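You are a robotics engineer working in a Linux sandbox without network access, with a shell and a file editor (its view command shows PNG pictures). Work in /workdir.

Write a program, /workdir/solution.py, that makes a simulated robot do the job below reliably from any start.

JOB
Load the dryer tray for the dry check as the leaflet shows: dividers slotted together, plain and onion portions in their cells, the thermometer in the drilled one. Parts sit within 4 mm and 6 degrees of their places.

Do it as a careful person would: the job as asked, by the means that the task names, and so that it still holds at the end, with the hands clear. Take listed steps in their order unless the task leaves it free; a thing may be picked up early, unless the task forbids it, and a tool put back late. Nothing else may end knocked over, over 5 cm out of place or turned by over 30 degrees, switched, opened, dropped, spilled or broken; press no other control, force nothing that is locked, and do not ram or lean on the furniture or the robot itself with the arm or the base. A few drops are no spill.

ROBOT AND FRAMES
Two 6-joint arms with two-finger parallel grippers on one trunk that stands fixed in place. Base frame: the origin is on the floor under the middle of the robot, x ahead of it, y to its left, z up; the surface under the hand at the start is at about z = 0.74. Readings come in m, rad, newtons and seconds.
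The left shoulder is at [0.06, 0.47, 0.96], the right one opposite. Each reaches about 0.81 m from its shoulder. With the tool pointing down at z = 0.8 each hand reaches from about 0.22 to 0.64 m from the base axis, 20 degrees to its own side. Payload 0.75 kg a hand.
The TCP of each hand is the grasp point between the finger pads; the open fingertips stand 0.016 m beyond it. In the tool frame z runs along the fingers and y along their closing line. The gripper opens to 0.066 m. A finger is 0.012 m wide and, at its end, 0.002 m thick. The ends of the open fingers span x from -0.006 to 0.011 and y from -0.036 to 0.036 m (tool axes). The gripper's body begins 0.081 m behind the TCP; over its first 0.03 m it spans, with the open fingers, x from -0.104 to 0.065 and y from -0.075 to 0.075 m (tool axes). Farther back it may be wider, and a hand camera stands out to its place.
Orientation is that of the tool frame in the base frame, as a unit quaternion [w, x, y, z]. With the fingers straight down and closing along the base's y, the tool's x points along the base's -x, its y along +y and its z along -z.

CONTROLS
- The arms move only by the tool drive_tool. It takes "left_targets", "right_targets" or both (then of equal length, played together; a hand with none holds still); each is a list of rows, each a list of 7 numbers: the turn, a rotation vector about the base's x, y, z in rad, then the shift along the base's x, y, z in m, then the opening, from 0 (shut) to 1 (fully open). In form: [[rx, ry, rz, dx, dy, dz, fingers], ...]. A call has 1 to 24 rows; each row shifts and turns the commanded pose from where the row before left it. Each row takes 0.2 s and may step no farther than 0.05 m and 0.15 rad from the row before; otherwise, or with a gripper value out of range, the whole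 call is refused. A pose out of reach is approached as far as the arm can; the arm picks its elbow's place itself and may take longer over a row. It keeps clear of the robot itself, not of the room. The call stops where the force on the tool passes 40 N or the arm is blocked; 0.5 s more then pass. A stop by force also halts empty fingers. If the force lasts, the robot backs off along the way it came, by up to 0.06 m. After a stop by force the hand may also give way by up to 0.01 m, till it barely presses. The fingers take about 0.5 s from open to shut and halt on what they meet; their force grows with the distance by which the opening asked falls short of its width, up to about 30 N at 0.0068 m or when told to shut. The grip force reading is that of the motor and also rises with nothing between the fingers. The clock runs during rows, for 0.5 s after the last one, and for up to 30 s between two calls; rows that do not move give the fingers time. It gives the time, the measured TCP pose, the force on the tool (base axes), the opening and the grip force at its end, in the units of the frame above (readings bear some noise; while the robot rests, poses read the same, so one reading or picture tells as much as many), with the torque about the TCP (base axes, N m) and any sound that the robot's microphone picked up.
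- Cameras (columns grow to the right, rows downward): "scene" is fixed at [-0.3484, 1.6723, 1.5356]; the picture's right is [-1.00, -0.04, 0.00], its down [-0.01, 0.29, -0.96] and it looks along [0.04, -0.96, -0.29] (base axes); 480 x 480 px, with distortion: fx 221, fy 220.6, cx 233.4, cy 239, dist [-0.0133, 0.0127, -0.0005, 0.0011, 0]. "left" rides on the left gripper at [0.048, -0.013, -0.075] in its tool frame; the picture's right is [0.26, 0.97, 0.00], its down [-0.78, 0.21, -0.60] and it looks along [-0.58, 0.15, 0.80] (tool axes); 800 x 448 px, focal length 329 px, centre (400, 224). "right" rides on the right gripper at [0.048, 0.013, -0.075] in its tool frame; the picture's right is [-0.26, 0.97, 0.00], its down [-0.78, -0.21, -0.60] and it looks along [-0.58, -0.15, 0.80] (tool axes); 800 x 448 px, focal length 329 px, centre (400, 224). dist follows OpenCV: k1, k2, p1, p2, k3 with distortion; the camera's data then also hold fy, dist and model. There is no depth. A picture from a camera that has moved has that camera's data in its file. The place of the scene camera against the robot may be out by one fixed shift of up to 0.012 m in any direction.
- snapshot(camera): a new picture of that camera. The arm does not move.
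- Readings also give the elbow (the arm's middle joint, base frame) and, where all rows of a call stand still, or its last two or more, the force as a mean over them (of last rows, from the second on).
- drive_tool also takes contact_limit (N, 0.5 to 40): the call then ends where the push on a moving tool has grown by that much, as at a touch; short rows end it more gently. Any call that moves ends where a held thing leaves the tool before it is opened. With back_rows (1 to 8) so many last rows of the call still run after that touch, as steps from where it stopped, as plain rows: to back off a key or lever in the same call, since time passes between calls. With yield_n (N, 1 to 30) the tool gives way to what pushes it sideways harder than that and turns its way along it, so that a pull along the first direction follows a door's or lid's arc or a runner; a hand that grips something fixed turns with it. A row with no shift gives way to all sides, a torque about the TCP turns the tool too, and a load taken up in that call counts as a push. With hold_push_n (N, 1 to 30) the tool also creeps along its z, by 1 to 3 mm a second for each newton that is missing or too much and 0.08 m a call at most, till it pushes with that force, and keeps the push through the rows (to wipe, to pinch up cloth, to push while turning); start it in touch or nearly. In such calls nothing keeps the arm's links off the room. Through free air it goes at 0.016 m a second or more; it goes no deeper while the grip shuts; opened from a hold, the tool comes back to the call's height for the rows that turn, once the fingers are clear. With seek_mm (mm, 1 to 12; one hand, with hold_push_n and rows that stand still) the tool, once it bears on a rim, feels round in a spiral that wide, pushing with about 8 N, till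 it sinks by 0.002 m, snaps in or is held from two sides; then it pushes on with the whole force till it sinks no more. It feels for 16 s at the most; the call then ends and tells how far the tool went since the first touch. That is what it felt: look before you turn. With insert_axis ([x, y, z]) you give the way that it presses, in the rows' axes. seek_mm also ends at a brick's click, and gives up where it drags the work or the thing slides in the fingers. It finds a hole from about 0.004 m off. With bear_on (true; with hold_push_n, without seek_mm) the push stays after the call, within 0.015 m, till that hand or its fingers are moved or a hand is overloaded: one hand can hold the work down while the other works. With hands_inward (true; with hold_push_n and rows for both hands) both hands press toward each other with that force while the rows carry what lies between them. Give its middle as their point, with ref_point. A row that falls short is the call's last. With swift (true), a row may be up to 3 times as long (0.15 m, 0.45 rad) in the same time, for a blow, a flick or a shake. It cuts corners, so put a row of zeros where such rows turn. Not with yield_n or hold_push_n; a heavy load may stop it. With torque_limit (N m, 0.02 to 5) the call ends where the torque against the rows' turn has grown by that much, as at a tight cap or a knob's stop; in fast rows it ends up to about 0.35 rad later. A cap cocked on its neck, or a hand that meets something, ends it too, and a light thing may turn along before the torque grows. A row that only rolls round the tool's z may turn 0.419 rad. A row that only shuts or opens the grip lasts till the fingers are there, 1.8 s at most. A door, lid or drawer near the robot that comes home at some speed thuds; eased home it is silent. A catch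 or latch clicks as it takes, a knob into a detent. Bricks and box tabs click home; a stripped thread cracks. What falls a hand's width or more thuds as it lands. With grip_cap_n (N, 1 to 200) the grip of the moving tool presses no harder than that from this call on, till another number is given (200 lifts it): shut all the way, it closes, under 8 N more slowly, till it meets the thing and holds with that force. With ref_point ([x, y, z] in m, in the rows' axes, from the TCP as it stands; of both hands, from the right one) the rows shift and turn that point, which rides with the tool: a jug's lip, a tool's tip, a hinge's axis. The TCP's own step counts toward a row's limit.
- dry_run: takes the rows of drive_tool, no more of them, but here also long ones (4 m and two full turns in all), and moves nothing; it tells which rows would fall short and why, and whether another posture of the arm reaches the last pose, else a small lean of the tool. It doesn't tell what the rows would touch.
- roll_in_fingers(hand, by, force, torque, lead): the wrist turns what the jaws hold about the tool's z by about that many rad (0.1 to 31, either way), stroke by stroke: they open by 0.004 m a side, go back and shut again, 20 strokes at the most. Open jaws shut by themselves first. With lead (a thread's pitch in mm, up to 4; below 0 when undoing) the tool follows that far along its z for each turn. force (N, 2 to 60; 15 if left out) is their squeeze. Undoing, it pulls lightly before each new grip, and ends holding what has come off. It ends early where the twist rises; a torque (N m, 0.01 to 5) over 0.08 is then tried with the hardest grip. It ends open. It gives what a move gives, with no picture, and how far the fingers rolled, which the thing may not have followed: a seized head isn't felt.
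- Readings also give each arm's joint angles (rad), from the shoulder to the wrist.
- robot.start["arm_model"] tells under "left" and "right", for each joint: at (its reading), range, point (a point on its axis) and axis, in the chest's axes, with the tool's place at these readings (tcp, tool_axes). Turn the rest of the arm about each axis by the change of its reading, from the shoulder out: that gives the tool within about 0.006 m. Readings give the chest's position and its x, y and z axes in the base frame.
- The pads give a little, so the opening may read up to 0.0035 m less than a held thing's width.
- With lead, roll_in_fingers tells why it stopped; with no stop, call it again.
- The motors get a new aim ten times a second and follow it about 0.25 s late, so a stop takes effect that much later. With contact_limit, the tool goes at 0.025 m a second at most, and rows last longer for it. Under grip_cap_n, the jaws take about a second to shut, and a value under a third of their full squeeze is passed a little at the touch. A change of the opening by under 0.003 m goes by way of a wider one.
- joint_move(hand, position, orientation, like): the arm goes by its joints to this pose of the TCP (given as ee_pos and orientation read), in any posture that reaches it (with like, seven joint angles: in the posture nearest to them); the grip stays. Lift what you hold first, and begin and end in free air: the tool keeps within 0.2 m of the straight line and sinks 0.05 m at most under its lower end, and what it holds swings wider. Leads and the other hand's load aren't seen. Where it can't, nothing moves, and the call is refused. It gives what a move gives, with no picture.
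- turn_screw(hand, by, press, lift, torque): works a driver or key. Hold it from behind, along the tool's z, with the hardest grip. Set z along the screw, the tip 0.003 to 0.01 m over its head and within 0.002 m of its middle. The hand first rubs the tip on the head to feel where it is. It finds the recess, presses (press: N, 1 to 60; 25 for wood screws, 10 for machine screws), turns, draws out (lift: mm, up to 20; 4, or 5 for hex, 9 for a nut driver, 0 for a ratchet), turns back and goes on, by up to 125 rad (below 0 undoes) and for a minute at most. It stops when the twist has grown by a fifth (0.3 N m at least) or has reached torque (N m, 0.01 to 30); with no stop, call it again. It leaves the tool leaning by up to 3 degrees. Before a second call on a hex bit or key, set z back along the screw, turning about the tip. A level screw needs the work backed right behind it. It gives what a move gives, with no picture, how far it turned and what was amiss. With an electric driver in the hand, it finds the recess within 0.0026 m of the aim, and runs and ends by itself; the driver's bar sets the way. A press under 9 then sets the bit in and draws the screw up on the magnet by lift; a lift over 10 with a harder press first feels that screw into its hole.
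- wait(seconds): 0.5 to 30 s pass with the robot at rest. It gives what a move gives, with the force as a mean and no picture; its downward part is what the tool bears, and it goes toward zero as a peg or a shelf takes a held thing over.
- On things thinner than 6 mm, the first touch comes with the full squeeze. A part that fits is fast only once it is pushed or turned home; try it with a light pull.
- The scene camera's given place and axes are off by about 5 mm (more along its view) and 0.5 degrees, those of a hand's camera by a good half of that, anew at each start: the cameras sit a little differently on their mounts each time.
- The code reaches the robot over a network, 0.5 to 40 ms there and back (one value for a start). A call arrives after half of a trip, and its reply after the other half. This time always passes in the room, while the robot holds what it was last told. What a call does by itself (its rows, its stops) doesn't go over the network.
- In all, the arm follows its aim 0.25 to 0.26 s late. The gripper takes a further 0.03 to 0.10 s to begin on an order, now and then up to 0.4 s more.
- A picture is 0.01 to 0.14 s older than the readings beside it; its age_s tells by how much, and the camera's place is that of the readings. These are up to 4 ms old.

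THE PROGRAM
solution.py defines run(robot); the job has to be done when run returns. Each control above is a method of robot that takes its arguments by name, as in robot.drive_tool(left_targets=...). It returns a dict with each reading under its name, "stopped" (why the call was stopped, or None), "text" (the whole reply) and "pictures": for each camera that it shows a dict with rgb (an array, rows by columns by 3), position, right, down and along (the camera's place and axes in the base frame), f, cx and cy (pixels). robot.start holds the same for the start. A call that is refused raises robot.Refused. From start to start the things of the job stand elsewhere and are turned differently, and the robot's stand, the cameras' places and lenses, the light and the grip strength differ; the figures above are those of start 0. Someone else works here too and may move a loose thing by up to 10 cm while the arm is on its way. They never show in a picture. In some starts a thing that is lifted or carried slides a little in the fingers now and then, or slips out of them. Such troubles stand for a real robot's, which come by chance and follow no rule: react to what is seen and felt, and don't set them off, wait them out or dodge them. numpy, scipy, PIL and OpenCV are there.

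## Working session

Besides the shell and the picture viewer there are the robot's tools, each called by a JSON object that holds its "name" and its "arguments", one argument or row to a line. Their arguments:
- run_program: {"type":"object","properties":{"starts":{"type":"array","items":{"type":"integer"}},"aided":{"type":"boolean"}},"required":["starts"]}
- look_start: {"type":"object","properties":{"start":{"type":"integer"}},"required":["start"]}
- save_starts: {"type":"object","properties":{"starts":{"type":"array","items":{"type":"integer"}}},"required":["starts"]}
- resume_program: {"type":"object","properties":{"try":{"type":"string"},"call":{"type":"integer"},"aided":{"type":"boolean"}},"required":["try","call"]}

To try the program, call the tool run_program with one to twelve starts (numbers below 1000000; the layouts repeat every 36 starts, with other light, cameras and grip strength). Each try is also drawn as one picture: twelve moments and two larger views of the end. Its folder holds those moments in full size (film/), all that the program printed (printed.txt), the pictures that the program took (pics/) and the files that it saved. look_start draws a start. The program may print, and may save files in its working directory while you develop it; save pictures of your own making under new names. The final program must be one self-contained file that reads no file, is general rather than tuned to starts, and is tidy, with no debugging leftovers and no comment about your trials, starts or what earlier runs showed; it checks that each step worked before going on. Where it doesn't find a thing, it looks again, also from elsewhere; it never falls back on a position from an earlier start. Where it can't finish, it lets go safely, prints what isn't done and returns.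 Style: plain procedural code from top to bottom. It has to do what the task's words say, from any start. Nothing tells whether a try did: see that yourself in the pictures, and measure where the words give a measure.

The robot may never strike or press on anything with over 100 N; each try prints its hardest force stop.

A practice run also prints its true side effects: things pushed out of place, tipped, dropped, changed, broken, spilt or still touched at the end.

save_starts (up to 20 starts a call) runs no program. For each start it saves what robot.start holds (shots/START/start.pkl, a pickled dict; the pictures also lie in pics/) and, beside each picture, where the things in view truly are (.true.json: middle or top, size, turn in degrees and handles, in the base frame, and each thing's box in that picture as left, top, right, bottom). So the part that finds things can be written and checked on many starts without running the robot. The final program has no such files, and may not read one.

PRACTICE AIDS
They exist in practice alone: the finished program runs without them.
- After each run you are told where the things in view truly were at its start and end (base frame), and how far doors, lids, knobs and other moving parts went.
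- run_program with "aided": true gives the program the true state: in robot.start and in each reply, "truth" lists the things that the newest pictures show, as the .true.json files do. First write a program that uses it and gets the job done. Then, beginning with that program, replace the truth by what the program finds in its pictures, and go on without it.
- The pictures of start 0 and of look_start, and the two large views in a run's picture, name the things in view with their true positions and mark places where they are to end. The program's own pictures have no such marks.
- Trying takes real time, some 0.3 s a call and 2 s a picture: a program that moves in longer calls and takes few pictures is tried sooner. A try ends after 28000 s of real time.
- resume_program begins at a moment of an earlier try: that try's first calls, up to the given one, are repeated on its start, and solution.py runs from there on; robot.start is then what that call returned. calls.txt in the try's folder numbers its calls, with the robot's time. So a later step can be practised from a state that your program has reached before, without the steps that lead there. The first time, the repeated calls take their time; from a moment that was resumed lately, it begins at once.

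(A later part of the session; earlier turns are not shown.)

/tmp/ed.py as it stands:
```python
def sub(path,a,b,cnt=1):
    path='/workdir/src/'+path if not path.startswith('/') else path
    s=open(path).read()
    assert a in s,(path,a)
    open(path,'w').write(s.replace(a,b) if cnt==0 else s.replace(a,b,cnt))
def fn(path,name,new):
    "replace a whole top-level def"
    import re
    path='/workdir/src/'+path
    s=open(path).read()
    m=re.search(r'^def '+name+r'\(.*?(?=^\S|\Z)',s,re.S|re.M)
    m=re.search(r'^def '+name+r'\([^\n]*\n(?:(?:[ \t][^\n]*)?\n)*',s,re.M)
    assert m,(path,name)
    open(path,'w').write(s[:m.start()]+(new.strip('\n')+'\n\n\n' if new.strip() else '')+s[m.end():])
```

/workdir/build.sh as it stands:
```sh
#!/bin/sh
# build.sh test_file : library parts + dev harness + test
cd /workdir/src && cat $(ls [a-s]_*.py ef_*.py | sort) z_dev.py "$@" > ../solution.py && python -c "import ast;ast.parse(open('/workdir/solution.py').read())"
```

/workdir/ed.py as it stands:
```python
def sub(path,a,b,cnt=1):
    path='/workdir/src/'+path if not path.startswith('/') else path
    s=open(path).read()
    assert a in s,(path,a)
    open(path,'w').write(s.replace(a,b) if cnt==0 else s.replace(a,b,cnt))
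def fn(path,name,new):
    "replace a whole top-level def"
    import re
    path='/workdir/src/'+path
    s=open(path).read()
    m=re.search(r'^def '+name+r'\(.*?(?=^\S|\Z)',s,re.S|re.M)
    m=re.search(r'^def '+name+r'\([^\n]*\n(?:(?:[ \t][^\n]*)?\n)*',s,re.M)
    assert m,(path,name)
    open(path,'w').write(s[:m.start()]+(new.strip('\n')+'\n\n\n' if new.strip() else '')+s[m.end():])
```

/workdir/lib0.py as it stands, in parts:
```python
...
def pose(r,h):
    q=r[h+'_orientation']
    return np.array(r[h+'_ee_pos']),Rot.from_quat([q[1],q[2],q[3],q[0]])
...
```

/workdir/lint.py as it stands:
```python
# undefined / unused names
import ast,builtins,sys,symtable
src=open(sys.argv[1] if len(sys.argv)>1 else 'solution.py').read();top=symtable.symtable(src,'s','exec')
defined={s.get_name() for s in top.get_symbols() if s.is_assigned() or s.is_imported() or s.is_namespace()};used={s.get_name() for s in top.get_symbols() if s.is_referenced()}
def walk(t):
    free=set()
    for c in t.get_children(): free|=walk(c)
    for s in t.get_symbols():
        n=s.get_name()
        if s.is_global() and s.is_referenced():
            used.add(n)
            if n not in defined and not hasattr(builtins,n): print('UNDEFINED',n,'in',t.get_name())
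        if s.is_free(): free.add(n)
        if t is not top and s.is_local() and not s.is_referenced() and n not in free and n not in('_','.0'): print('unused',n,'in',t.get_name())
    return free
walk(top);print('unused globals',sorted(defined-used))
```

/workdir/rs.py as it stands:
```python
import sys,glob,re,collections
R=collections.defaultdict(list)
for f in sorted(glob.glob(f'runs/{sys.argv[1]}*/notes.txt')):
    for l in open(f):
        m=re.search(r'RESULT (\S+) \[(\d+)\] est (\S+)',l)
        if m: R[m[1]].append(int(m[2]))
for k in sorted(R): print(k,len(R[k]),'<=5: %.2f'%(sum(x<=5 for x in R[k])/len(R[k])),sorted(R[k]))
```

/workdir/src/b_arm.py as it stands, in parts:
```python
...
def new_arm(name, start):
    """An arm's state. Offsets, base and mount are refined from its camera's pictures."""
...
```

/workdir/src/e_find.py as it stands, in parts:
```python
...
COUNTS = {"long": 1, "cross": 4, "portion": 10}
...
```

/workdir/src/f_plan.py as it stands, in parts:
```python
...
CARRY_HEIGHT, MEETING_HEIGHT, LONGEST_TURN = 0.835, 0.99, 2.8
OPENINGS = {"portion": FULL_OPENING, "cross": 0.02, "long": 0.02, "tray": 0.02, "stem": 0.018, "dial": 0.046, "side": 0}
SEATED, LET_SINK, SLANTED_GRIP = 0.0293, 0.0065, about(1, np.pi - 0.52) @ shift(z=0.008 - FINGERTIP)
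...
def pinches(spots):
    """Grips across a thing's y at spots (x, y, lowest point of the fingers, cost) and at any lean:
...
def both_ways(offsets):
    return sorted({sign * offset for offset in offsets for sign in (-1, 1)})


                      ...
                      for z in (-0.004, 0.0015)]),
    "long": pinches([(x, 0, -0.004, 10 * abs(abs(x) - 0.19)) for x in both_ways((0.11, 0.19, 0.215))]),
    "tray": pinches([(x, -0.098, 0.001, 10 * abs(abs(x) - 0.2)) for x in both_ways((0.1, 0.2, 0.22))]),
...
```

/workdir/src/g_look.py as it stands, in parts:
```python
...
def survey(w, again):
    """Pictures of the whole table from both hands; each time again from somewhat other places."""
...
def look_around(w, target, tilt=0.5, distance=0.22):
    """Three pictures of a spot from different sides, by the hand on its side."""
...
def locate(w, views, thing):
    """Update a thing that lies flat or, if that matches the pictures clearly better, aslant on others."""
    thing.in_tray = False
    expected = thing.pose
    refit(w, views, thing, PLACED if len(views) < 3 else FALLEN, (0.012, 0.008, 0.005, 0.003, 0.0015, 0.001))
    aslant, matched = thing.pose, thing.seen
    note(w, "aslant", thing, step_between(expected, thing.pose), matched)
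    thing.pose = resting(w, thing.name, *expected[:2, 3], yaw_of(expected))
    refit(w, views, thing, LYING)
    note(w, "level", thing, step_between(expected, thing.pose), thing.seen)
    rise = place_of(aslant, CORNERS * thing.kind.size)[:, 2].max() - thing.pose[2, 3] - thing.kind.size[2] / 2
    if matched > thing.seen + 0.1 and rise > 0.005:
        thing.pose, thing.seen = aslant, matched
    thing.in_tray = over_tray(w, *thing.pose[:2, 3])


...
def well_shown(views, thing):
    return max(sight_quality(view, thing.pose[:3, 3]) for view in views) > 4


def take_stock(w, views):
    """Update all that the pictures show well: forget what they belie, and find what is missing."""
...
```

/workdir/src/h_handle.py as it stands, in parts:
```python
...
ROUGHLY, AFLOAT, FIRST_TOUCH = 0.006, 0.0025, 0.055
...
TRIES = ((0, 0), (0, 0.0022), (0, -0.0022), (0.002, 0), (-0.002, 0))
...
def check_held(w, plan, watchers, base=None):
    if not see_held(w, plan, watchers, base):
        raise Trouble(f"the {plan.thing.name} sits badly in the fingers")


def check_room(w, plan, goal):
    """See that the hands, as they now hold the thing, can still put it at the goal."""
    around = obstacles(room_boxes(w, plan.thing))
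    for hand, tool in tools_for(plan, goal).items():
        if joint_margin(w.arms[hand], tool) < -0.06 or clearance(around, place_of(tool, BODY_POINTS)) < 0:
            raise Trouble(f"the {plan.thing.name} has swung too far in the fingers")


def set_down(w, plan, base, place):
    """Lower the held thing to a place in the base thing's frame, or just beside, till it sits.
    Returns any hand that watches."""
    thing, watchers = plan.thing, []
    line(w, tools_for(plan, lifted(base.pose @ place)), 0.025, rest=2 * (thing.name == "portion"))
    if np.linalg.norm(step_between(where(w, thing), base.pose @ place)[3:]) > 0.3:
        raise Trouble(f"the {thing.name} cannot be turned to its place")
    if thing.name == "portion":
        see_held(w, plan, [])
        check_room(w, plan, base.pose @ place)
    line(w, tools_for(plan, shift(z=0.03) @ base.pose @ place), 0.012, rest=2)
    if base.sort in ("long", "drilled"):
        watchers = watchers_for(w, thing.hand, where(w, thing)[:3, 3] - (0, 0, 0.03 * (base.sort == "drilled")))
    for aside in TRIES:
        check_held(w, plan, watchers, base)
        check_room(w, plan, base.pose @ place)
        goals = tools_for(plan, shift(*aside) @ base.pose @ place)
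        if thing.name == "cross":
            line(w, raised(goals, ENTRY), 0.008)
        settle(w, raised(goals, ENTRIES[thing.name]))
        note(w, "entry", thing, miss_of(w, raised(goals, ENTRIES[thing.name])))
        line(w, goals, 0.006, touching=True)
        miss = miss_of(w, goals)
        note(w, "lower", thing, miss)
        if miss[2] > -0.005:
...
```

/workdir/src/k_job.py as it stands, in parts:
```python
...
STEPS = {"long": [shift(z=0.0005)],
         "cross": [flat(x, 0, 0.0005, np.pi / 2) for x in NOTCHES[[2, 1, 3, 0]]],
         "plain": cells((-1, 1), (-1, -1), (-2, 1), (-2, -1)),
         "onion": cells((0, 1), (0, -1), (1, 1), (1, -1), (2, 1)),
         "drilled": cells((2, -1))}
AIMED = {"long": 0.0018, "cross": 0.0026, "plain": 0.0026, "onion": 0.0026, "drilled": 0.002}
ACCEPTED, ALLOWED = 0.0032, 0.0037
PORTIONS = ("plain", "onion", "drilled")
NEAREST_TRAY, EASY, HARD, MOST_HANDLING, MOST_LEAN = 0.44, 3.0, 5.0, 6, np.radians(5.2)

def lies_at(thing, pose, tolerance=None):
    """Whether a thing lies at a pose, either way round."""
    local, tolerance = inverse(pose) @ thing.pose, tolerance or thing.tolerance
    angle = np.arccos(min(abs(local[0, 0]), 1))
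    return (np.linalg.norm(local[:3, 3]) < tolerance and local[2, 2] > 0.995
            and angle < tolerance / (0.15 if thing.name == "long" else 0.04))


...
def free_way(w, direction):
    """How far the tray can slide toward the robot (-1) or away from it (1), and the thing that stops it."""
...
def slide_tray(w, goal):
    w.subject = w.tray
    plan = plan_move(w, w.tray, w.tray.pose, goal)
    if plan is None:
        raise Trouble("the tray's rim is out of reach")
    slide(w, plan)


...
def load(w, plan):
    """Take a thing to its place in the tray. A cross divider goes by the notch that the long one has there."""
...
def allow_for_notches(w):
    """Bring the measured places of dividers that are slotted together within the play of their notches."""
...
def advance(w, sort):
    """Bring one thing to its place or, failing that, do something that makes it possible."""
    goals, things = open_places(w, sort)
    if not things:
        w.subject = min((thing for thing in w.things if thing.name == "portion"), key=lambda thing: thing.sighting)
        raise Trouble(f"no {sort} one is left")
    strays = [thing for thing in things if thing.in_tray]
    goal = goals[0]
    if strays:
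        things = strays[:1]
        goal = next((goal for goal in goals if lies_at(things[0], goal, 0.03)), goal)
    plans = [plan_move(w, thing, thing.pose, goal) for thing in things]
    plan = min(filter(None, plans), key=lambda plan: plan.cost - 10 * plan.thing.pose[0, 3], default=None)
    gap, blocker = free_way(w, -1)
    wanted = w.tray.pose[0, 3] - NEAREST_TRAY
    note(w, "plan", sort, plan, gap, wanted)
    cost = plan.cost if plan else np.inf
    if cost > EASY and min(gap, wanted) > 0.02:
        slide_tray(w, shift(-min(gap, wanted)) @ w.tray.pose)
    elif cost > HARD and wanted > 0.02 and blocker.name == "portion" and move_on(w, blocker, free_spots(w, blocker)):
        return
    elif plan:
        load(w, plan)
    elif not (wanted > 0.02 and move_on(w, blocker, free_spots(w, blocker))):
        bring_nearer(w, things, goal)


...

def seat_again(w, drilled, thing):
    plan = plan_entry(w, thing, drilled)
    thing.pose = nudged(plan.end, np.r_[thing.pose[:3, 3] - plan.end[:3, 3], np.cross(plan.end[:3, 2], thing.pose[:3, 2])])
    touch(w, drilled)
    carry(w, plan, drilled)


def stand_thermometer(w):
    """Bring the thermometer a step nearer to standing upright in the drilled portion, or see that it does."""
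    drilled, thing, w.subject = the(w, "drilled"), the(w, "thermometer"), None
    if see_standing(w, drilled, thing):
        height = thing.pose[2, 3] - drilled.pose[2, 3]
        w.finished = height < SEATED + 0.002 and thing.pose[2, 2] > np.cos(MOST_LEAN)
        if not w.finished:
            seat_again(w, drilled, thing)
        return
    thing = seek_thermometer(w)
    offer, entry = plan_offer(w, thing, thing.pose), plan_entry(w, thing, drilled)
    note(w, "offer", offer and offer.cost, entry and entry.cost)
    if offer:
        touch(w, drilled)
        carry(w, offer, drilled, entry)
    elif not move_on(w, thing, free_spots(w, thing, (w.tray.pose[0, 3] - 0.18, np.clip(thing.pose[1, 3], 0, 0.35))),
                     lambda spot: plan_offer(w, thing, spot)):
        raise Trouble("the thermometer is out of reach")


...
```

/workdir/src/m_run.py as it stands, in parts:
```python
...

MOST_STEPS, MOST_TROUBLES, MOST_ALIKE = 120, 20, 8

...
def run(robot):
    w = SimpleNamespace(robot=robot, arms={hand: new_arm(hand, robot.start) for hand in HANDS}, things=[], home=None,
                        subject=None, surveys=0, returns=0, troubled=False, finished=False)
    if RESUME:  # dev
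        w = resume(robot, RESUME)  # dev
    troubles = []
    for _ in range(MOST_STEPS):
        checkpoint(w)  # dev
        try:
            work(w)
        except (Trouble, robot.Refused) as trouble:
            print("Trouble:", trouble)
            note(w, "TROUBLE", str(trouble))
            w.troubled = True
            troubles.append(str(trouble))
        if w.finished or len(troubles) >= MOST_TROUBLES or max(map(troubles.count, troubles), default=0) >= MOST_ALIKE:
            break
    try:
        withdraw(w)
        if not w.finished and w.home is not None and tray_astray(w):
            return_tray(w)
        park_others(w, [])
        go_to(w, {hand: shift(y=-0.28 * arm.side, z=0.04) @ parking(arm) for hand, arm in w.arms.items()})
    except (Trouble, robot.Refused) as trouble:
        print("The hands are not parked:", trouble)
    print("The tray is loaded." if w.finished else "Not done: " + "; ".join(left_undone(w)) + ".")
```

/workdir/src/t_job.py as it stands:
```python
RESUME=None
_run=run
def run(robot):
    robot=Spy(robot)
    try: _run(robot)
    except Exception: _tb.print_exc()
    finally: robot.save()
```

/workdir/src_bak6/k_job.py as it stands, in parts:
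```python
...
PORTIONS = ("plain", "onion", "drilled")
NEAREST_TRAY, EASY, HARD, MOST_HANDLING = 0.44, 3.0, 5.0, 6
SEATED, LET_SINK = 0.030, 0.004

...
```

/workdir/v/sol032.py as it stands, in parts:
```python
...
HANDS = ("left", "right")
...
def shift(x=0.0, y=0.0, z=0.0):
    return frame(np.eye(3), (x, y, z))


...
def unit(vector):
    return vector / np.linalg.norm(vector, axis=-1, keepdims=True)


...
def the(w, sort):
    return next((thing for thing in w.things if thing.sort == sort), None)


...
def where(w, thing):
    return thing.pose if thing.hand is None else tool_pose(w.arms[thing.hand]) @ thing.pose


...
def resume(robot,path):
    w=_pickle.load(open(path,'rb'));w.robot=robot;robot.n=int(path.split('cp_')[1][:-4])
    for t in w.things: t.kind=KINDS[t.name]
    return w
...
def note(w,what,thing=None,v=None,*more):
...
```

```bash
cd /workdir && for r in 038 039 040 041 043 044; do echo $r; python rs.py $r; done; cat rs2.py; grep -h -E "^[0-9]+ (in|RESULT)" runs/044_start5[56]/notes.txt | head -24 | cut -c1-200
```

```text
038
039
0 12 <=5: 0.33 [3, 3, 4, 4, 6, 6, 7, 9, 10, 10, 10, 11]
1 12 <=5: 0.42 [4, 4, 4, 5, 5, 9, 10, 10, 10, 10, 11, 11]
2 12 <=5: 0.25 [3, 5, 5, 6, 7, 9, 9, 10, 10, 10, 10, 10]
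3 12 <=5: 0.33 [4, 4, 4, 5, 9, 9, 9, 10, 10, 10, 10, 10]
4 12 <=5: 0.42 [1, 1, 3, 3, 5, 6, 6, 9, 10, 10, 10, 10]
040
0 19 <=5: 0.05 [4, 9, 9, 9, 9, 9, 10, 10, 10, 10, 11, 11, 11, 11, 11, 11, 11, 11, 12]
1 19 <=5: 0.05 [3, 9, 9, 9, 10, 10, 10, 10, 10, 11, 11, 11, 11, 11, 11, 11, 11, 11, 11]
2 18 <=5: 0.00 [9, 9, 9, 9, 9, 10, 10, 11, 11, 11, 11, 11, 11, 11, 11, 11, 11, 11]
3 18 <=5: 0.06 [4, 9, 9, 9, 10, 10, 10, 11, 11, 11, 11, 11, 11, 11, 11, 11, 11, 11]
None 6 <=5: 0.50 [3, 5, 5, 7, 9, 10]
seat 2 <=5: 0.00 [11, 11]
shove 4 <=5: 0.00 [9, 10, 11, 11]
041
0 15 <=5: 0.00 [9, 9, 10, 10, 10, 10, 10, 10, 10, 11, 11, 11, 11, 11, 11]
1 15 <=5: 0.07 [4, 6, 7, 9, 9, 9, 10, 10, 10, 10, 11, 11, 11, 11, 11]
2 15 <=5: 0.00 [9, 9, 10, 10, 10, 10, 10, 11, 11, 11, 11, 11, 11, 11, 11]
3 15 <=5: 0.00 [8, 8, 9, 9, 9, 10, 11, 11, 11, 11, 11, 11, 11, 11, 11]
None 5 <=5: 0.40 [2, 4, 9, 10, 10]
043
0 26 <=5: 0.15 [3, 3, 3, 3, 6, 6, 7, 7, 8, 8, 8, 9, 9, 9, 9, 10, 10, 10, 10, 10, 10, 10, 10, 11, 11, 11]
1 19 <=5: 0.16 [4, 5, 5, 6, 8, 8, 9, 9, 10, 10, 10, 10, 10, 10, 11, 11, 11, 11, 11]
2 16 <=5: 0.19 [4, 5, 5, 9, 9, 9, 9, 10, 10, 10, 10, 10, 10, 10, 10, 11]
3 16 <=5: 0.19 [2, 3, 4, 7, 7, 9, 9, 10, 10, 10, 10, 10, 11, 11, 11, 11]
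044
0 27 <=5: 0.44 [2, 2, 2, 3, 3, 4, 4, 4, 5, 5, 5, 5, 7, 9, 9, 9, 10, 10, 10, 10, 10, 10, 10, 10, 11, 11, 11]
1 18 <=5: 0.22 [2, 2, 4, 4, 9, 9, 9, 10, 10, 10, 10, 10, 11, 11, 11, 11, 11, 16]
2 18 <=5: 0.33 [1, 2, 3, 4, 4, 5, 6, 9, 9, 10, 10, 10, 10, 11, 11, 11, 11, 11]
3 18 <=5: 0.11 [2, 4, 7, 9, 9, 9, 10, 10, 10, 10, 10, 11, 11, 11, 11, 11, 11, 11]
4 18 <=5: 0.00 [9, 9, 9, 10, 10, 10, 10, 10, 10, 11, 11, 11, 11, 11, 11, 11, 11, 11]
5 18 <=5: 0.28 [2, 2, 4, 5, 5, 6, 6, 9, 9, 10, 10, 10, 10, 11, 11, 11, 11, 11]
import sys,glob,re
rows=[]
for f in sorted(glob.glob(f'runs/{sys.argv[1]}*/notes.txt')):
    a=p=None;pd=None
    for l in open(f):
        if ' in rim' in l: a=re.sub(r'\[\[.*|^\d+ in ','',l.strip())
        if ' pushed' in l: p=l.strip().split(' ',2)[2]
        m=re.search(r'RESULT (\S+) \[(\d+)\] est (\S+) dir (\S+ \S+) .*\]\] (\S+) (\S+)',l)
        if m:
            d=(float(m[5]),float(m[6]));rows.append((m[1],int(m[2]),m[3],m[4],a,p or '',pd and '%.1f %.1f'%(d[0]-pd[0],d[1]-pd[1])));p=None;pd=d
for r in sorted(rows,key=lambda r:r[:2]):
    if r[0] in sys.argv[2:]: print(*r,sep=' | ')
107 in rim 0.0 -0.3 lean -0.2 0.0 z 7.7 w 27.9 [([0.481, -0.174, 0.783], 3)] [[0.481, -0.174, 0.762]]
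120 RESULT 0 [10] est 10.0 dir -8.4 -5.3 off -3.6 -2.5 29.1 drilled [[0.481, -0.174, 0.762]] 291.9 -419.5 762.0
137 in rim 2.1 3.9 lean -1.0 0.1 z 0.3 w 27.9 [([0.482, -0.172, 0.775], 1)] [[0.482, -0.172, 0.762]]
150 RESULT 4 [10] est 10.8 dir -10.4 -2.8 off -4.7 -0.5 28.9 drilled [[0.482, -0.172, 0.762]] 293.2 -419.3 762.0
168 in rim -0.4 0.5 lean -0.1 0.3 z -0.1 w 27.9 [([0.48, -0.175, 0.775], 0)] [[0.481, -0.176, 0.762]]
182 RESULT 5 [5] est 5.6 dir -3.6 4.2 off -1.6 2.3 29.3 drilled [[0.481, -0.174, 0.762]] 292.0 -419.9 762.0
199 in rim 0.3 -0.9 lean -0.2 -0.6 z 7.3 w 28.0 [([0.481, -0.175, 0.782], 1)] [[0.481, -0.174, 0.762]]
212 RESULT 0 [10] est 9.7 dir -1.1 9.6 off -0.0 5.2 28.9 drilled [[0.481, -0.174, 0.762]] 291.8 -419.9 762.0
229 in rim -0.6 -2.6 lean 0.1 -0.4 z 12.1 w 28.0 [([0.479, -0.177, 0.787], 2)] [[0.479, -0.176, 0.762]]
242 RESULT 1 [10] est 10.6 dir -8.0 -6.8 off -3.4 -3.3 29.4 drilled [[0.479, -0.176, 0.762]] 290.1 -419.9 762.0
259 in rim -0.4 -0.3 lean -0.0 0.1 z 4.7 w 28.1 [([0.478, -0.178, 0.78], 1)] [[0.478, -0.178, 0.762]]
273 RESULT 2 [3] est 2.2 dir 1.8 -1.4 off 1.5 -0.2 29.5 drilled [[0.477, -0.178, 0.762]] 286.5 -420.1 762.0
289 in rim -0.1 -0.1 lean 0.1 0.7 z 13.9 w 28.0 [([0.476, -0.178, 0.789], 1)] [[0.477, -0.178, 0.762]]
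303 RESULT 3 [10] est 9.1 dir -8.4 3.5 off -4.4 1.7 28.9 drilled [[0.477, -0.178, 0.762]] 286.4 -420.2 762.0
321 in rim 3.0 -0.8 lean -0.7 -1.2 z 0.4 w 28.1 [([0.477, -0.18, 0.775], 1)] [[0.476, -0.179, 0.762]]
334 RESULT 4 [10] est 9.2 dir -9.2 0.6 off -4.9 0.6 29.1 drilled [[0.476, -0.179, 0.762]] 286.1 -420.4 762.1
351 in rim 3.6 -1.8 lean -0.7 -0.5 z 0.6 w 27.9 [([0.477, -0.182, 0.775], 0)] [[0.477, -0.182, 0.762]]
365 RESULT 5 [10] est 9.7 dir -8.3 4.9 off -4.3 2.8 29.0 drilled [[0.478, -0.183, 0.762]] 288.7 -422.0 762.1
383 in rim -0.3 0.6 lean -0.3 -0.4 z 7.1 w 28.1 [([0.475, -0.183, 0.782], 1)] [[0.475, -0.184, 0.762]]
396 RESULT 0 [10] est 8.9 dir 7.9 4.1 off 4.1 2.6 29.2 drilled [[0.475, -0.184, 0.762]] 285.0 -421.6 762.1
413 in rim 0.7 -0.7 lean 0.1 0.6 z 13.5 w 28.0 [([0.475, -0.183, 0.789], 0)] [[0.475, -0.183, 0.762]]
426 RESULT 1 [10] est 10.8 dir -8.8 -6.1 off -3.5 -3.2 29.0 drilled [[0.475, -0.183, 0.762]] 285.0 -421.3 762.1
442 in rim 0.5 -0.7 lean -0.0 0.1 z 4.4 w 27.8 [([0.474, -0.187, 0.779], 0)] [[0.474, -0.186, 0.762]]
456 RESULT 2 [10] est 10.0 dir -8.8 4.6 off -4.4 2.9 29.0 drilled [[0.473, -0.187, 0.762]] 282.7 -422.4 762.1
```

```bash
cd /workdir && cat > tl.py <<'EOF'
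# estimated against true tilt of the standing thermometer
import pickle,sys,glob,re,numpy as np
rows=[]
for d in sorted(sum([glob.glob(f'runs/{a}*') for a in sys.argv[1:]],[])):
    L=pickle.load(open(d+'/log.pkl','rb'));p=None
    for l in open(d+'/notes.txt'):
        if 'placed thermo' in l: p=int(l.split()[0])
        if 'found thermo' in l and p:
            f=l.split();n=int(f[0]);t=[x['tilt'] for _,_,r in L[p-3:n+5] for x in r.get('truth') or [] if 'button' in x['name']]
            rows.append((t[-1] if t else -1,float(f[f.index('tilt')+1]),np.hypot(float(f[3]),float(f[4])),float(f[5]),d[5:],n))
for t in sorted({r[0] for r in rows}):
    R=[r for r in rows if r[0]==t];a=np.array([r[1:4] for r in R])
    print(t,len(R),'est %.1f+-%.1f off %.1f+-%.1f z %.1f+-%.1f'%tuple(np.c_[a.mean(0),a.std(0)].ravel()),' '.join('%.1f/%.1f'%r[1:3] for r in sorted(R,key=lambda r:r[1])[:14]) if t<9 else 'min '+' '.join('%.1f/%.1f'%r[1:3] for r in sorted(R,key=lambda r:r[1])[:4]))
EOF
python tl.py 045; echo; python tl.py 039 040 041 043 044
```

```text
-1 1 est 2.8+-0.0 off 2.3+-0.0 z -0.3+-0.0 2.8/2.3
1 1 est 2.4+-0.0 off 1.0+-0.0 z -0.4+-0.0 2.4/1.0
2 1 est 2.7+-0.0 off 1.3+-0.0 z -0.3+-0.0 2.7/1.3
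3 4 est 5.2+-3.5 off 2.6+-0.9 z -0.4+-0.4 2.7/2.0 2.8/2.2 4.2/2.1 11.1/4.2
4 5 est 4.3+-0.8 off 2.2+-0.2 z -0.2+-0.2 3.3/2.1 3.5/2.1 4.2/2.1 5.1/2.6 5.2/1.8
5 2 est 5.1+-0.6 off 3.4+-1.1 z -0.5+-0.0 4.5/2.3 5.7/4.5
6 1 est 5.9+-0.0 off 3.1+-0.0 z 0.0+-0.0 5.9/3.1
9 10 est 9.0+-0.7 off 4.3+-0.2 z -0.3+-0.3 min 7.7/4.4 8.4/4.5 8.6/4.1 8.8/4.6
10 5 est 9.9+-1.0 off 4.7+-0.1 z -0.5+-0.4 min 8.4/4.8 9.6/4.8 9.8/4.7 10.2/4.5
11 17 est 10.7+-1.4 off 5.2+-0.3 z -0.9+-0.1 min 8.0/5.3 9.1/5.4 9.1/5.4 9.3/5.5
12 3 est 12.1+-1.3 off 5.3+-0.2 z -0.8+-0.1 min 10.5/5.0 12.1/5.3 13.6/5.6

-1 13 est 7.9+-2.3 off 3.7+-1.0 z -0.2+-0.3 3.5/1.8 3.7/2.9 6.3/3.0 6.4/2.5 6.6/2.9 8.5/3.8 9.4/4.1 9.4/4.8 9.6/4.6 9.6/4.0 9.9/4.9 9.9/4.1 10.3/5.0
1 3 est 1.4+-0.7 off 1.3+-0.3 z -0.2+-0.4 0.9/1.5 0.9/0.8 2.4/1.5
2 11 est 3.1+-0.6 off 1.6+-0.2 z 0.2+-0.1 1.9/1.2 2.3/1.5 2.8/1.7 3.0/1.9 3.0/1.7 3.1/1.4 3.4/1.8 3.5/1.8 3.5/1.4 3.8/1.7 3.9/1.2
3 15 est 3.7+-0.9 off 2.0+-0.3 z 0.0+-0.3 1.6/2.2 2.2/1.5 2.8/1.6 3.0/2.2 3.8/1.8 3.9/2.0 3.9/2.3 4.0/2.1 4.0/2.2 4.0/1.9 4.2/2.0 4.3/2.4 4.6/2.5 4.9/1.4
4 24 est 4.5+-0.8 off 2.4+-0.4 z -0.1+-0.3 2.9/2.3 3.0/1.9 3.4/1.8 3.4/2.7 3.6/2.3 4.0/1.6 4.2/1.8 4.4/2.6 4.5/2.1 4.5/2.6 4.5/3.3 4.5/2.2 4.6/2.9 4.6/2.7
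5 19 est 5.3+-0.9 off 2.7+-0.4 z -0.1+-0.4 3.5/2.7 3.9/2.4 4.2/2.4 4.2/3.2 4.4/1.7 4.8/2.8 5.0/2.3 5.3/3.1 5.5/2.9 5.5/2.5 5.6/2.4 5.6/2.0 5.6/2.8 6.0/3.0
6 12 est 6.7+-0.7 off 3.2+-0.3 z -0.1+-0.3 5.6/3.7 6.2/2.9 6.2/2.6 6.4/3.0 6.5/2.9 6.6/3.4 6.7/3.2 6.8/2.9 6.9/2.9 7.2/3.5 7.2/3.3 8.6/3.8
7 10 est 6.8+-0.7 off 3.4+-0.3 z -0.1+-0.3 5.8/3.9 5.8/3.6 6.2/3.1 6.3/3.4 6.8/3.4 7.1/3.2 7.2/3.5 7.3/3.3 7.7/2.9 8.1/3.6
8 7 est 8.5+-0.7 off 3.9+-0.3 z 0.0+-0.2 7.5/3.4 7.9/4.1 8.1/4.1 8.4/4.0 8.7/3.9 8.9/3.7 9.8/4.3
9 65 est 9.4+-0.7 off 4.3+-0.3 z -0.1+-0.3 min 7.1/4.2 7.7/4.2 7.9/5.3 8.3/4.4
10 115 est 9.9+-0.9 off 4.7+-0.4 z -0.3+-0.3 min 7.7/4.7 8.0/4.7 8.1/4.5 8.3/4.9
11 122 est 10.8+-1.0 off 5.2+-0.7 z -0.4+-0.3 min 7.9/4.9 8.5/5.2 8.7/5.0 8.8/4.7
12 1 est 11.7+-0.0 off 4.6+-0.0 z -0.5+-0.0 min 11.7/4.6
16 1 est 16.1+-0.0 off 7.7+-0.0 z 2.0+-0.0 min 16.1/7.7
```

```bash
cd /workdir && grep -h -E "(aslant|level) long" runs/045*/notes.txt | cut -c1-100 | head -30; grep -h -E "aslant (cross|portion)" -A1 runs/045*/notes.txt | grep -v "^--" | paste - - | awk '{ if ($10 > $20+0.05) print }' | cut -c1-170 | head
```

```text
61 aslant long 0.7 -0.7 2.2 -0.5 3.0 0.2  0.79
61 level long 1.0 -0.3 -0.0 -0.2 -0.1 0.3  0.79
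63 aslant long -0.4 0.9 -0.3 -0.1 0.3 0.2  0.79
63 level long -0.4 0.4 0.4 -0.1 -0.0 0.2  0.80
57 aslant long -0.2 -0.5 1.8 -0.3 3.7 0.1  0.78
57 level long -0.0 0.1 -0.2 -0.1 0.1 0.1  0.83
91 aslant long 0.1 0.1 1.9 1.3 -1.4 0.3  0.90
91 level long 0.5 -0.6 -2.1 -0.2 0.1 0.1  0.84
90 aslant long -0.8 0.6 1.1 -0.5 -0.6 -0.1  0.83
90 level long -0.6 0.1 -0.7 0.0 0.2 0.0  0.60
59 aslant long 0.4 0.8 0.9 -0.1 -1.1 0.0  0.90
59 level long 0.8 0.4 -0.3 -0.1 -0.1 0.1  0.75
61 aslant long 0.1 0.9 -0.9 -0.0 0.1 -0.0  0.89
61 level long 0.2 0.8 -1.6 -0.1 0.2 0.0  0.82
60 aslant long 1.0 0.6 -0.1 0.0 -1.8 0.3  0.85
60 level long 1.0 -0.6 -0.7 -0.2 -0.2 0.2  0.63
64 aslant long -0.8 -1.4 -1.7 -0.5 -1.7 -0.6  0.78
64 level long -0.3 -1.4 -5.5 0.1 0.6 -0.6  0.61
265 aslant long 0.1 0.1 2.3 0.5 2.1 0.1  0.80
265 level long 0.4 -0.4 -0.7 -0.1 0.0 -0.0  0.81
62 aslant long 0.1 0.2 0.0 0.3 -0.8 0.2  0.87
62 level long 0.4 0.8 -2.0 0.1 -0.4 0.2  0.82
91 aslant long 0.1 -0.0 0.9 -0.1 3.5 0.1  0.85
91 level long 0.1 0.2 -0.8 0.1 -0.4 0.1  0.85
62 aslant long 1.9 -0.7 0.1 -0.6 -1.6 0.3  0.90
62 level long 1.9 -0.1 0.2 -0.2 -0.2 0.4  0.86
87 aslant cross 0.3 -0.1 -0.4 -4.3 -0.1 0.2  0.92	87 level cross 0.3 -0.0 -0.3 -0.2 -0.0 0.3  0.84
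206 aslant cross -3.7 -1.0 -2.9 -4.5 0.0 0.2  0.86	206 level cross -3.0 -0.7 -1.2 0.1 0.2 0.2  0.79
160 aslant cross -1.8 -0.5 -2.9 -4.1 0.7 -0.1  0.89	160 level cross -2.3 -0.2 -1.8 -0.1 -0.3 -0.4  0.80
30 aslant cross 0.2 -13.9 0.4 -0.2 -0.6 0.7  0.70	30 level cross -0.1 0.1 0.0 -0.0 -0.0 0.7  0.54
140 aslant cross -0.5 0.7 -3.6 4.3 -0.0 -0.0  0.78	140 level cross -0.9 0.6 -2.8 -0.0 -0.1 -0.2  0.72
154 aslant cross -0.4 1.1 -4.2 5.0 -0.2 -0.2  0.90	154 level cross -0.5 1.0 -2.8 0.3 -0.2 -0.1  0.79
124 aslant cross -0.4 0.1 -1.5 1.6 0.2 0.2  0.90	124 level cross -0.5 -0.1 -0.0 -0.3 0.1 0.3  0.82
87 aslant cross -1.1 -1.1 -2.5 -4.8 2.1 0.0  0.84	87 level cross 1.6 -1.2 -5.2 0.5 2.5 0.2  0.77
130 aslant cross 20.1 -19.3 0.4 0.1 0.2 -0.0  0.96	130 level cross 0.0 0.0 -0.1 -0.0 0.0 0.0  0.00
155 aslant cross -1.0 1.6 -4.0 5.2 2.4 0.9  0.89	155 level cross -0.4 1.6 -5.5 0.6 2.4 0.6  0.83
```

```bash
cd /workdir && cat > /tmp/e.py <<'EOF'
from ed import *
sub('g_look.py','if matched > thing.seen + 0.1 and rise > 0.005:','if matched > thing.seen + 0.1 and rise > (0.01 if thing.name == "long" else 0.005):')
sub('m_run.py','MOST_STEPS, MOST_TROUBLES, MOST_ALIKE = 120, 20, 8','MOST_STEPS, MOST_TROUBLES, MOST_ALIKE = 200, 25, 8')
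sub('f_plan.py','"cross": 0.02, "long": 0.02,','"cross": 0.02, "long": 0.016,')
sub('f_plan.py','''    "long": pinches([(x, 0, -0.004, 10 * abs(abs(x) - 0.19)) for x in both_ways((0.11, 0.19, 0.215))]),''',
'''    "long": pinches([(x, 0, z, 10 * abs(abs(x) - 0.19) + 450 * (z + 0.004)) for x in both_ways((0.11, 0.19, 0.215))
                     for z in (-0.004, 0.001)]),''')
sub('h_handle.py','''    for aside in TRIES:
        check_held(w, plan, watchers, base)
        check_room(w, plan, base.pose @ place)
''','''    aside = None
    for usual in TRIES:
        check_held(w, plan, watchers, base)
        check_room(w, plan, base.pose @ place)
        tipped = where(w, thing)[:2, 2]
        caught = aside is not None and thing.name == "portion" and np.linalg.norm(tipped) > 0.06
        aside = aside + 0.002 * unit(tipped) if caught else np.array(usual)
''')
sub('h_handle.py','''    """Lower the held thing to a place in the base thing's frame, or just beside, till it sits.
    Returns any hand that watches."""''','''    """Lower the held thing to a place in the base thing's frame, or just beside, till it sits; a portion whose end
    has caught on something goes away from that. Returns any hand that watches."""''')
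sub('k_job.py','ACCEPTED, ALLOWED = 0.0032, 0.0037','ACCEPTED, ALLOWED = 0.0032, 0.0035')
fn('k_job.py','inspect','''def set_tolerances(w):
    """What was set down since the last measuring has to lie close to its place. Once portions lie between the
    dividers, there is no room to grip the cross ones, and they are shifted by way of the long one."""
    filled = any(thing.name == "portion" and thing.in_tray for thing in w.things)
    for thing in w.things:
        if filled and thing.name == "cross":
            thing.tolerance = 0.0045
        elif thing.sort in AIMED:
            fresh = thing.tolerance == ROUGHLY and (thing.name == "portion" or not filled)
            thing.tolerance = min(AIMED[thing.sort] + 0.0003 * thing.handled, ACCEPTED) if fresh else ALLOWED
    long = the(w, "long")
    close = [any(lies_at(thing, w.tray.pose @ place, ACCEPTED) for place in STEPS[thing.name])
             for thing in w.things if thing.name in STEPS]
    if filled and long and long.handled < MOST_HANDLING and not all(close):
        long.tolerance = 0.001


def inspect(w):
    """Measure all that lies in the tray."""
    w.subject = None
    views = survey(w, 0)
    for thing in w.things:
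        if thing.name in COUNTS and thing.in_tray and not thing.inspected and not well_shown(views, thing):
            views += look_around(w, thing.pose[:3, 3])
    take_stock(w, views)
    allow_for_notches(w)
    set_tolerances(w)
    for thing in w.things:
        thing.inspected = True
    note(w, "inspect", views)
''')
sub('k_job.py','''    elif cost > HARD and wanted > 0.02 and blocker.name''','''    elif cost > HARD and gap < -0.005 and blocker in things and free_way(w, 1)[0] > 0.005 - gap:
        slide_tray(w, shift(0.005 - gap) @ w.tray.pose)
    elif cost > HARD and wanted > 0.02 and blocker.name''')
sub('k_job.py','''def seat_again(''','''def upright(drilled, thing):
    """Whether the thermometer is fully down and leans little, going by its axis and by its dial's place over the hole."""
    offset = thing.pose[:3, 3] - drilled.pose[:3, 3]
    leans = np.arccos(min(thing.pose[2, 2], 1)), (np.linalg.norm(offset[:2]) - HOLE_PLAY) / HOLE_LEVER
    return offset[2] < SEATED + 0.002 and np.mean(leans) < MOST_LEAN


def seat_again(''')
sub('k_job.py','''        height = thing.pose[2, 3] - drilled.pose[2, 3]
        w.finished = height < SEATED + 0.002 and thing.pose[2, 2] > np.cos(MOST_LEAN)
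''','''        w.finished = upright(drilled, thing)
''')
sub('k_job.py','''NEAREST_TRAY, EASY, HARD, MOST_HANDLING, MOST_LEAN = 0.44, 3.0, 5.0, 6, np.radians(5.2)''','''NEAREST_TRAY, EASY, HARD, MOST_HANDLING = 0.44, 3.0, 5.0, 6
HOLE_PLAY, HOLE_LEVER, MOST_LEAN = 0.0009, 0.0212, np.radians(5.1)''')
EOF
PYTHONPATH=. python /tmp/e.py && grep -n "blocker in things" src/k_job.py; grep checkpoint runs/045_start105/notes.txt | tr '\n' ' '; grep checkpoint runs/045_start108/notes.txt | head -12 | tr '\n' ' '
```

```text
195:    elif cost > HARD and gap < -0.005 and blocker in things and free_way(w, 1)[0] > 0.005 - gap:
0 checkpoint 38 checkpoint 59 checkpoint 82 checkpoint 99 checkpoint 125 checkpoint 154 checkpoint 179 checkpoint 209 checkpoint 223 checkpoint 254 checkpoint 284 checkpoint 310 checkpoint 331 checkpoint 350 checkpoint 369 checkpoint 395 checkpoint 415 checkpoint 436 checkpoint 455 checkpoint 474 checkpoint 506 checkpoint 536 checkpoint 555 checkpoint 574 checkpoint 621 checkpoint 651 checkpoint 0 checkpoint 37 checkpoint 64 checkpoint 87 checkpoint 93 checkpoint 116 checkpoint 121 checkpoint 130 checkpoint 155 checkpoint 190 checkpoint 196 checkpoint 202 checkpoint 
```

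```bash
cd /workdir && cat > /tmp/e.py <<'EOF'
from ed import *
sub('k_job.py','''    elif cost > HARD and gap < -0.005 and blocker in things and free_way(w, 1)[0] > 0.005 - gap:''','''    elif cost > HARD and gap < -0.005 and blocker.sort == sort and free_way(w, 1)[0] > 0.005 - gap:''')
sub('t_job.py',"RESUME=None","RESUME='/workdir/runs/045_start105/cp_506.pkl'")
EOF
PYTHONPATH=. python /tmp/e.py && ./build.sh t_job.py && python lint.py | grep UNDEF; ls runs/045_start105/cp_506.pkl
```

```text
runs/045_start105/cp_506.pkl
```

{"name": "resume_program", "arguments": {
  "try": "045_start105",
  "call": 506,
  "aided": true
}}

```text
start 105: the program ran to its end; ended at 790 s after 0 calls; force stops 0; side effects: none; picture: runs/046_start105/film.png
truly, at the start (base frame, m): dryer tray middle [0.579, -0.03, 0.758], turned -90.0 degrees; long divider middle [0.43, -0.03, 0.756], turned -90.0 degrees; cross divider middle [0.348, 0.085, 0.756], turned -90.0 degrees; cross divider middle [0.348, -0.145, 0.756], turned -90.0 degrees; cross divider middle [0.388, 0.085, 0.756], turned -90.0 degrees; cross divider middle [0.388, -0.145, 0.756], turned -90.0 degrees; plain beef portion middle [0.345, 0.249, 0.759], turned -176.0 degrees; plain beef portion middle [0.369, 0.437, 0.757], turned 40.0 degrees; plain beef portion middle [0.531, 0.285, 0.759], turned -2.0 degrees; plain beef portion middle [0.538, 0.395, 0.759], turned -95.0 degrees; onion beef portion middle [0.386, -0.345, 0.759], turned 3.0 degrees; onion beef portion middle [0.414, -0.475, 0.759], turned -109.0 degrees; onion beef portion middle [0.506, -0.345, 0.759], turned -5.0 degrees; onion beef portion middle [0.521, -0.467, 0.759], turned -56.0 degrees; onion beef portion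 middle [0.644, -0.377, 0.759], turned 114.0 degrees; drilled onion portion middle [0.634, -0.537, 0.751], turned 2.0 degrees
truly, at the end (base frame, m): dryer tray middle [0.445, -0.029, 0.758], turned -89.0 degrees; long divider middle [0.446, -0.027, 0.759], turned -89.0 degrees; cross divider middle [0.444, 0.12, 0.759], turned 1.0 degrees; cross divider middle [0.449, -0.174, 0.759], turned 1.0 degrees; cross divider middle [0.446, 0.022, 0.759], turned 1.0 degrees; cross divider middle [0.446, -0.077, 0.759], turned -178.0 degrees; plain beef portion middle [0.399, 0.168, 0.762], turned -90.0 degrees; plain beef portion middle [0.489, 0.169, 0.762], turned 91.0 degrees; plain beef portion middle [0.398, 0.07, 0.762], turned -89.0 degrees; plain beef portion middle [0.49, 0.069, 0.762], turned -90.0 degrees; onion beef portion middle [0.494, -0.223, 0.762], turned 91.0 degrees; onion beef portion middle [0.401, -0.126, 0.762], turned -90.0 degrees; onion beef portion middle [0.494, -0.125, 0.762], turned -89.0 degrees; onion beef portion middle [0.399, -0.027, 0.762], turned -90.0 degrees; onion beef portion middle [0.491, -0.026, 0.762], turned -90.0 degrees; drilled onion portion middle [0.402, -0.226, 0.762], turned 91.0 degrees
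Traceback (most recent call last):
  File "solution.py", line 2230, in run
    try: _run(robot)
         ~~~~^^^^^^^
  File "solution.py", line 2117, in run
    w = SimpleNamespace(robot=robot, arms={hand: new_arm(hand, robot.start) for hand in HANDS}, things=[], home=None,
                                                 ~~~~~~~^^^^^^^^^^^^^^^^^^^
  File "solution.py", line 92, in new_arm
    picture = start["pictures"][name]
              ~~~~~~~~~~~~~~~~~^^^^^^
KeyError: 'left'
calls 0 pictures 0 real s 0 cpu 1
```

```bash
cd /workdir && cat > /tmp/e.py <<'EOF'
from ed import *
sub('m_run.py','''    w = SimpleNamespace(robot=robot, arms={hand: new_arm(hand, robot.start) for hand in HANDS}, things=[], home=None,
                        subject=None, surveys=0, returns=0, troubled=False, finished=False)
    if RESUME:  # dev
        w = resume(robot, RESUME)  # dev
''','''    if RESUME:  # dev
        robot.start = _pickle.load(open(RESUME.rsplit("/", 1)[0] + "/log.pkl", "rb"))[0][2]  # dev
    w = SimpleNamespace(robot=robot, arms={hand: new_arm(hand, robot.start) for hand in HANDS}, things=[], home=None,
                        subject=None, surveys=0, returns=0, troubled=False, finished=False)
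    if RESUME:  # dev
        w = resume(robot, RESUME)  # dev
''')
EOF
PYTHONPATH=. python /tmp/e.py && ./build.sh t_job.py && python lint.py | grep UNDEF; cat src/t_job.py; grep -n "blocker.sort == sort\|def upright\|def set_tolerances" src/k_job.py; ls runs | tail -4
```

```text
RESUME='/workdir/runs/045_start105/cp_506.pkl'
_run=run
def run(robot):
    robot=Spy(robot)
    try: _run(robot)
    except Exception: _tb.print_exc()
    finally: robot.save()
128:def set_tolerances(w):
195:    elif cost > HARD and gap < -0.005 and blocker.sort == sort and free_way(w, 1)[0] > 0.005 - gap:
218:def upright(drilled, thing):
045_start109
045_start110
045_start111
046_start105
```

{"name": "resume_program", "arguments": {
  "try": "045_start105",
  "call": 506,
  "aided": true
}}

```text
start 105: the program ran to its end; ended at 2948 s after 1443 calls; force stops 0; side effects: none; picture: runs/047_start105/film.png
truly, at the start (base frame, m): dryer tray middle [0.579, -0.03, 0.758], turned -90.0 degrees; long divider middle [0.43, -0.03, 0.756], turned -90.0 degrees; cross divider middle [0.348, 0.085, 0.756], turned -90.0 degrees; cross divider middle [0.348, -0.145, 0.756], turned -90.0 degrees; cross divider middle [0.388, 0.085, 0.756], turned -90.0 degrees; cross divider middle [0.388, -0.145, 0.756], turned -90.0 degrees; plain beef portion middle [0.345, 0.249, 0.759], turned -176.0 degrees; plain beef portion middle [0.369, 0.437, 0.757], turned 40.0 degrees; plain beef portion middle [0.531, 0.285, 0.759], turned -2.0 degrees; plain beef portion middle [0.538, 0.395, 0.759], turned -95.0 degrees; onion beef portion middle [0.386, -0.345, 0.759], turned 3.0 degrees; onion beef portion middle [0.414, -0.475, 0.759], turned -109.0 degrees; onion beef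 portion middle [0.506, -0.345, 0.759], turned -5.0 degrees; onion beef portion middle [0.521, -0.467, 0.759], turned -56.0 degrees; onion beef portion middle [0.644, -0.377, 0.759], turned 114.0 degrees; drilled onion portion middle [0.634, -0.537, 0.751], turned 2.0 degrees
truly, at the end (base frame, m): dryer tray middle [0.578, -0.03, 0.758], turned -90.0 degrees; long divider middle [0.578, -0.03, 0.759], turned -90.0 degrees; cross divider middle [0.577, 0.118, 0.759], turned 0.0 degrees; cross divider middle [0.58, -0.178, 0.759], turned 1.0 degrees; cross divider middle [0.578, 0.02, 0.759], turned -1.0 degrees; cross divider middle [0.579, -0.08, 0.759], turned -179.0 degrees; plain beef portion middle [0.529, 0.166, 0.762], turned -89.0 degrees; plain beef portion middle [0.622, 0.168, 0.762], turned 90.0 degrees; plain beef portion middle [0.533, 0.069, 0.762], turned -90.0 degrees; plain beef portion middle [0.624, 0.068, 0.762], turned -90.0 degrees; onion beef portion middle [0.625, -0.227, 0.762], turned 90.0 degrees; onion beef portion middle [0.531, -0.13, 0.762], turned -90.0 degrees; onion beef portion middle [0.626, -0.13, 0.762], turned -90.0 degrees; onion beef portion middle [0.531, -0.029, 0.762], turned -90.0 degrees; onion beef portion middle [0.625, -0.03, 0.762], turned -90.0 degrees; drilled onion portion middle [0.534, -0.228, 0.762], turned 90.0 degrees
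The tray is loaded.
calls 1949 pictures 613 real s 1955 cpu 322
```

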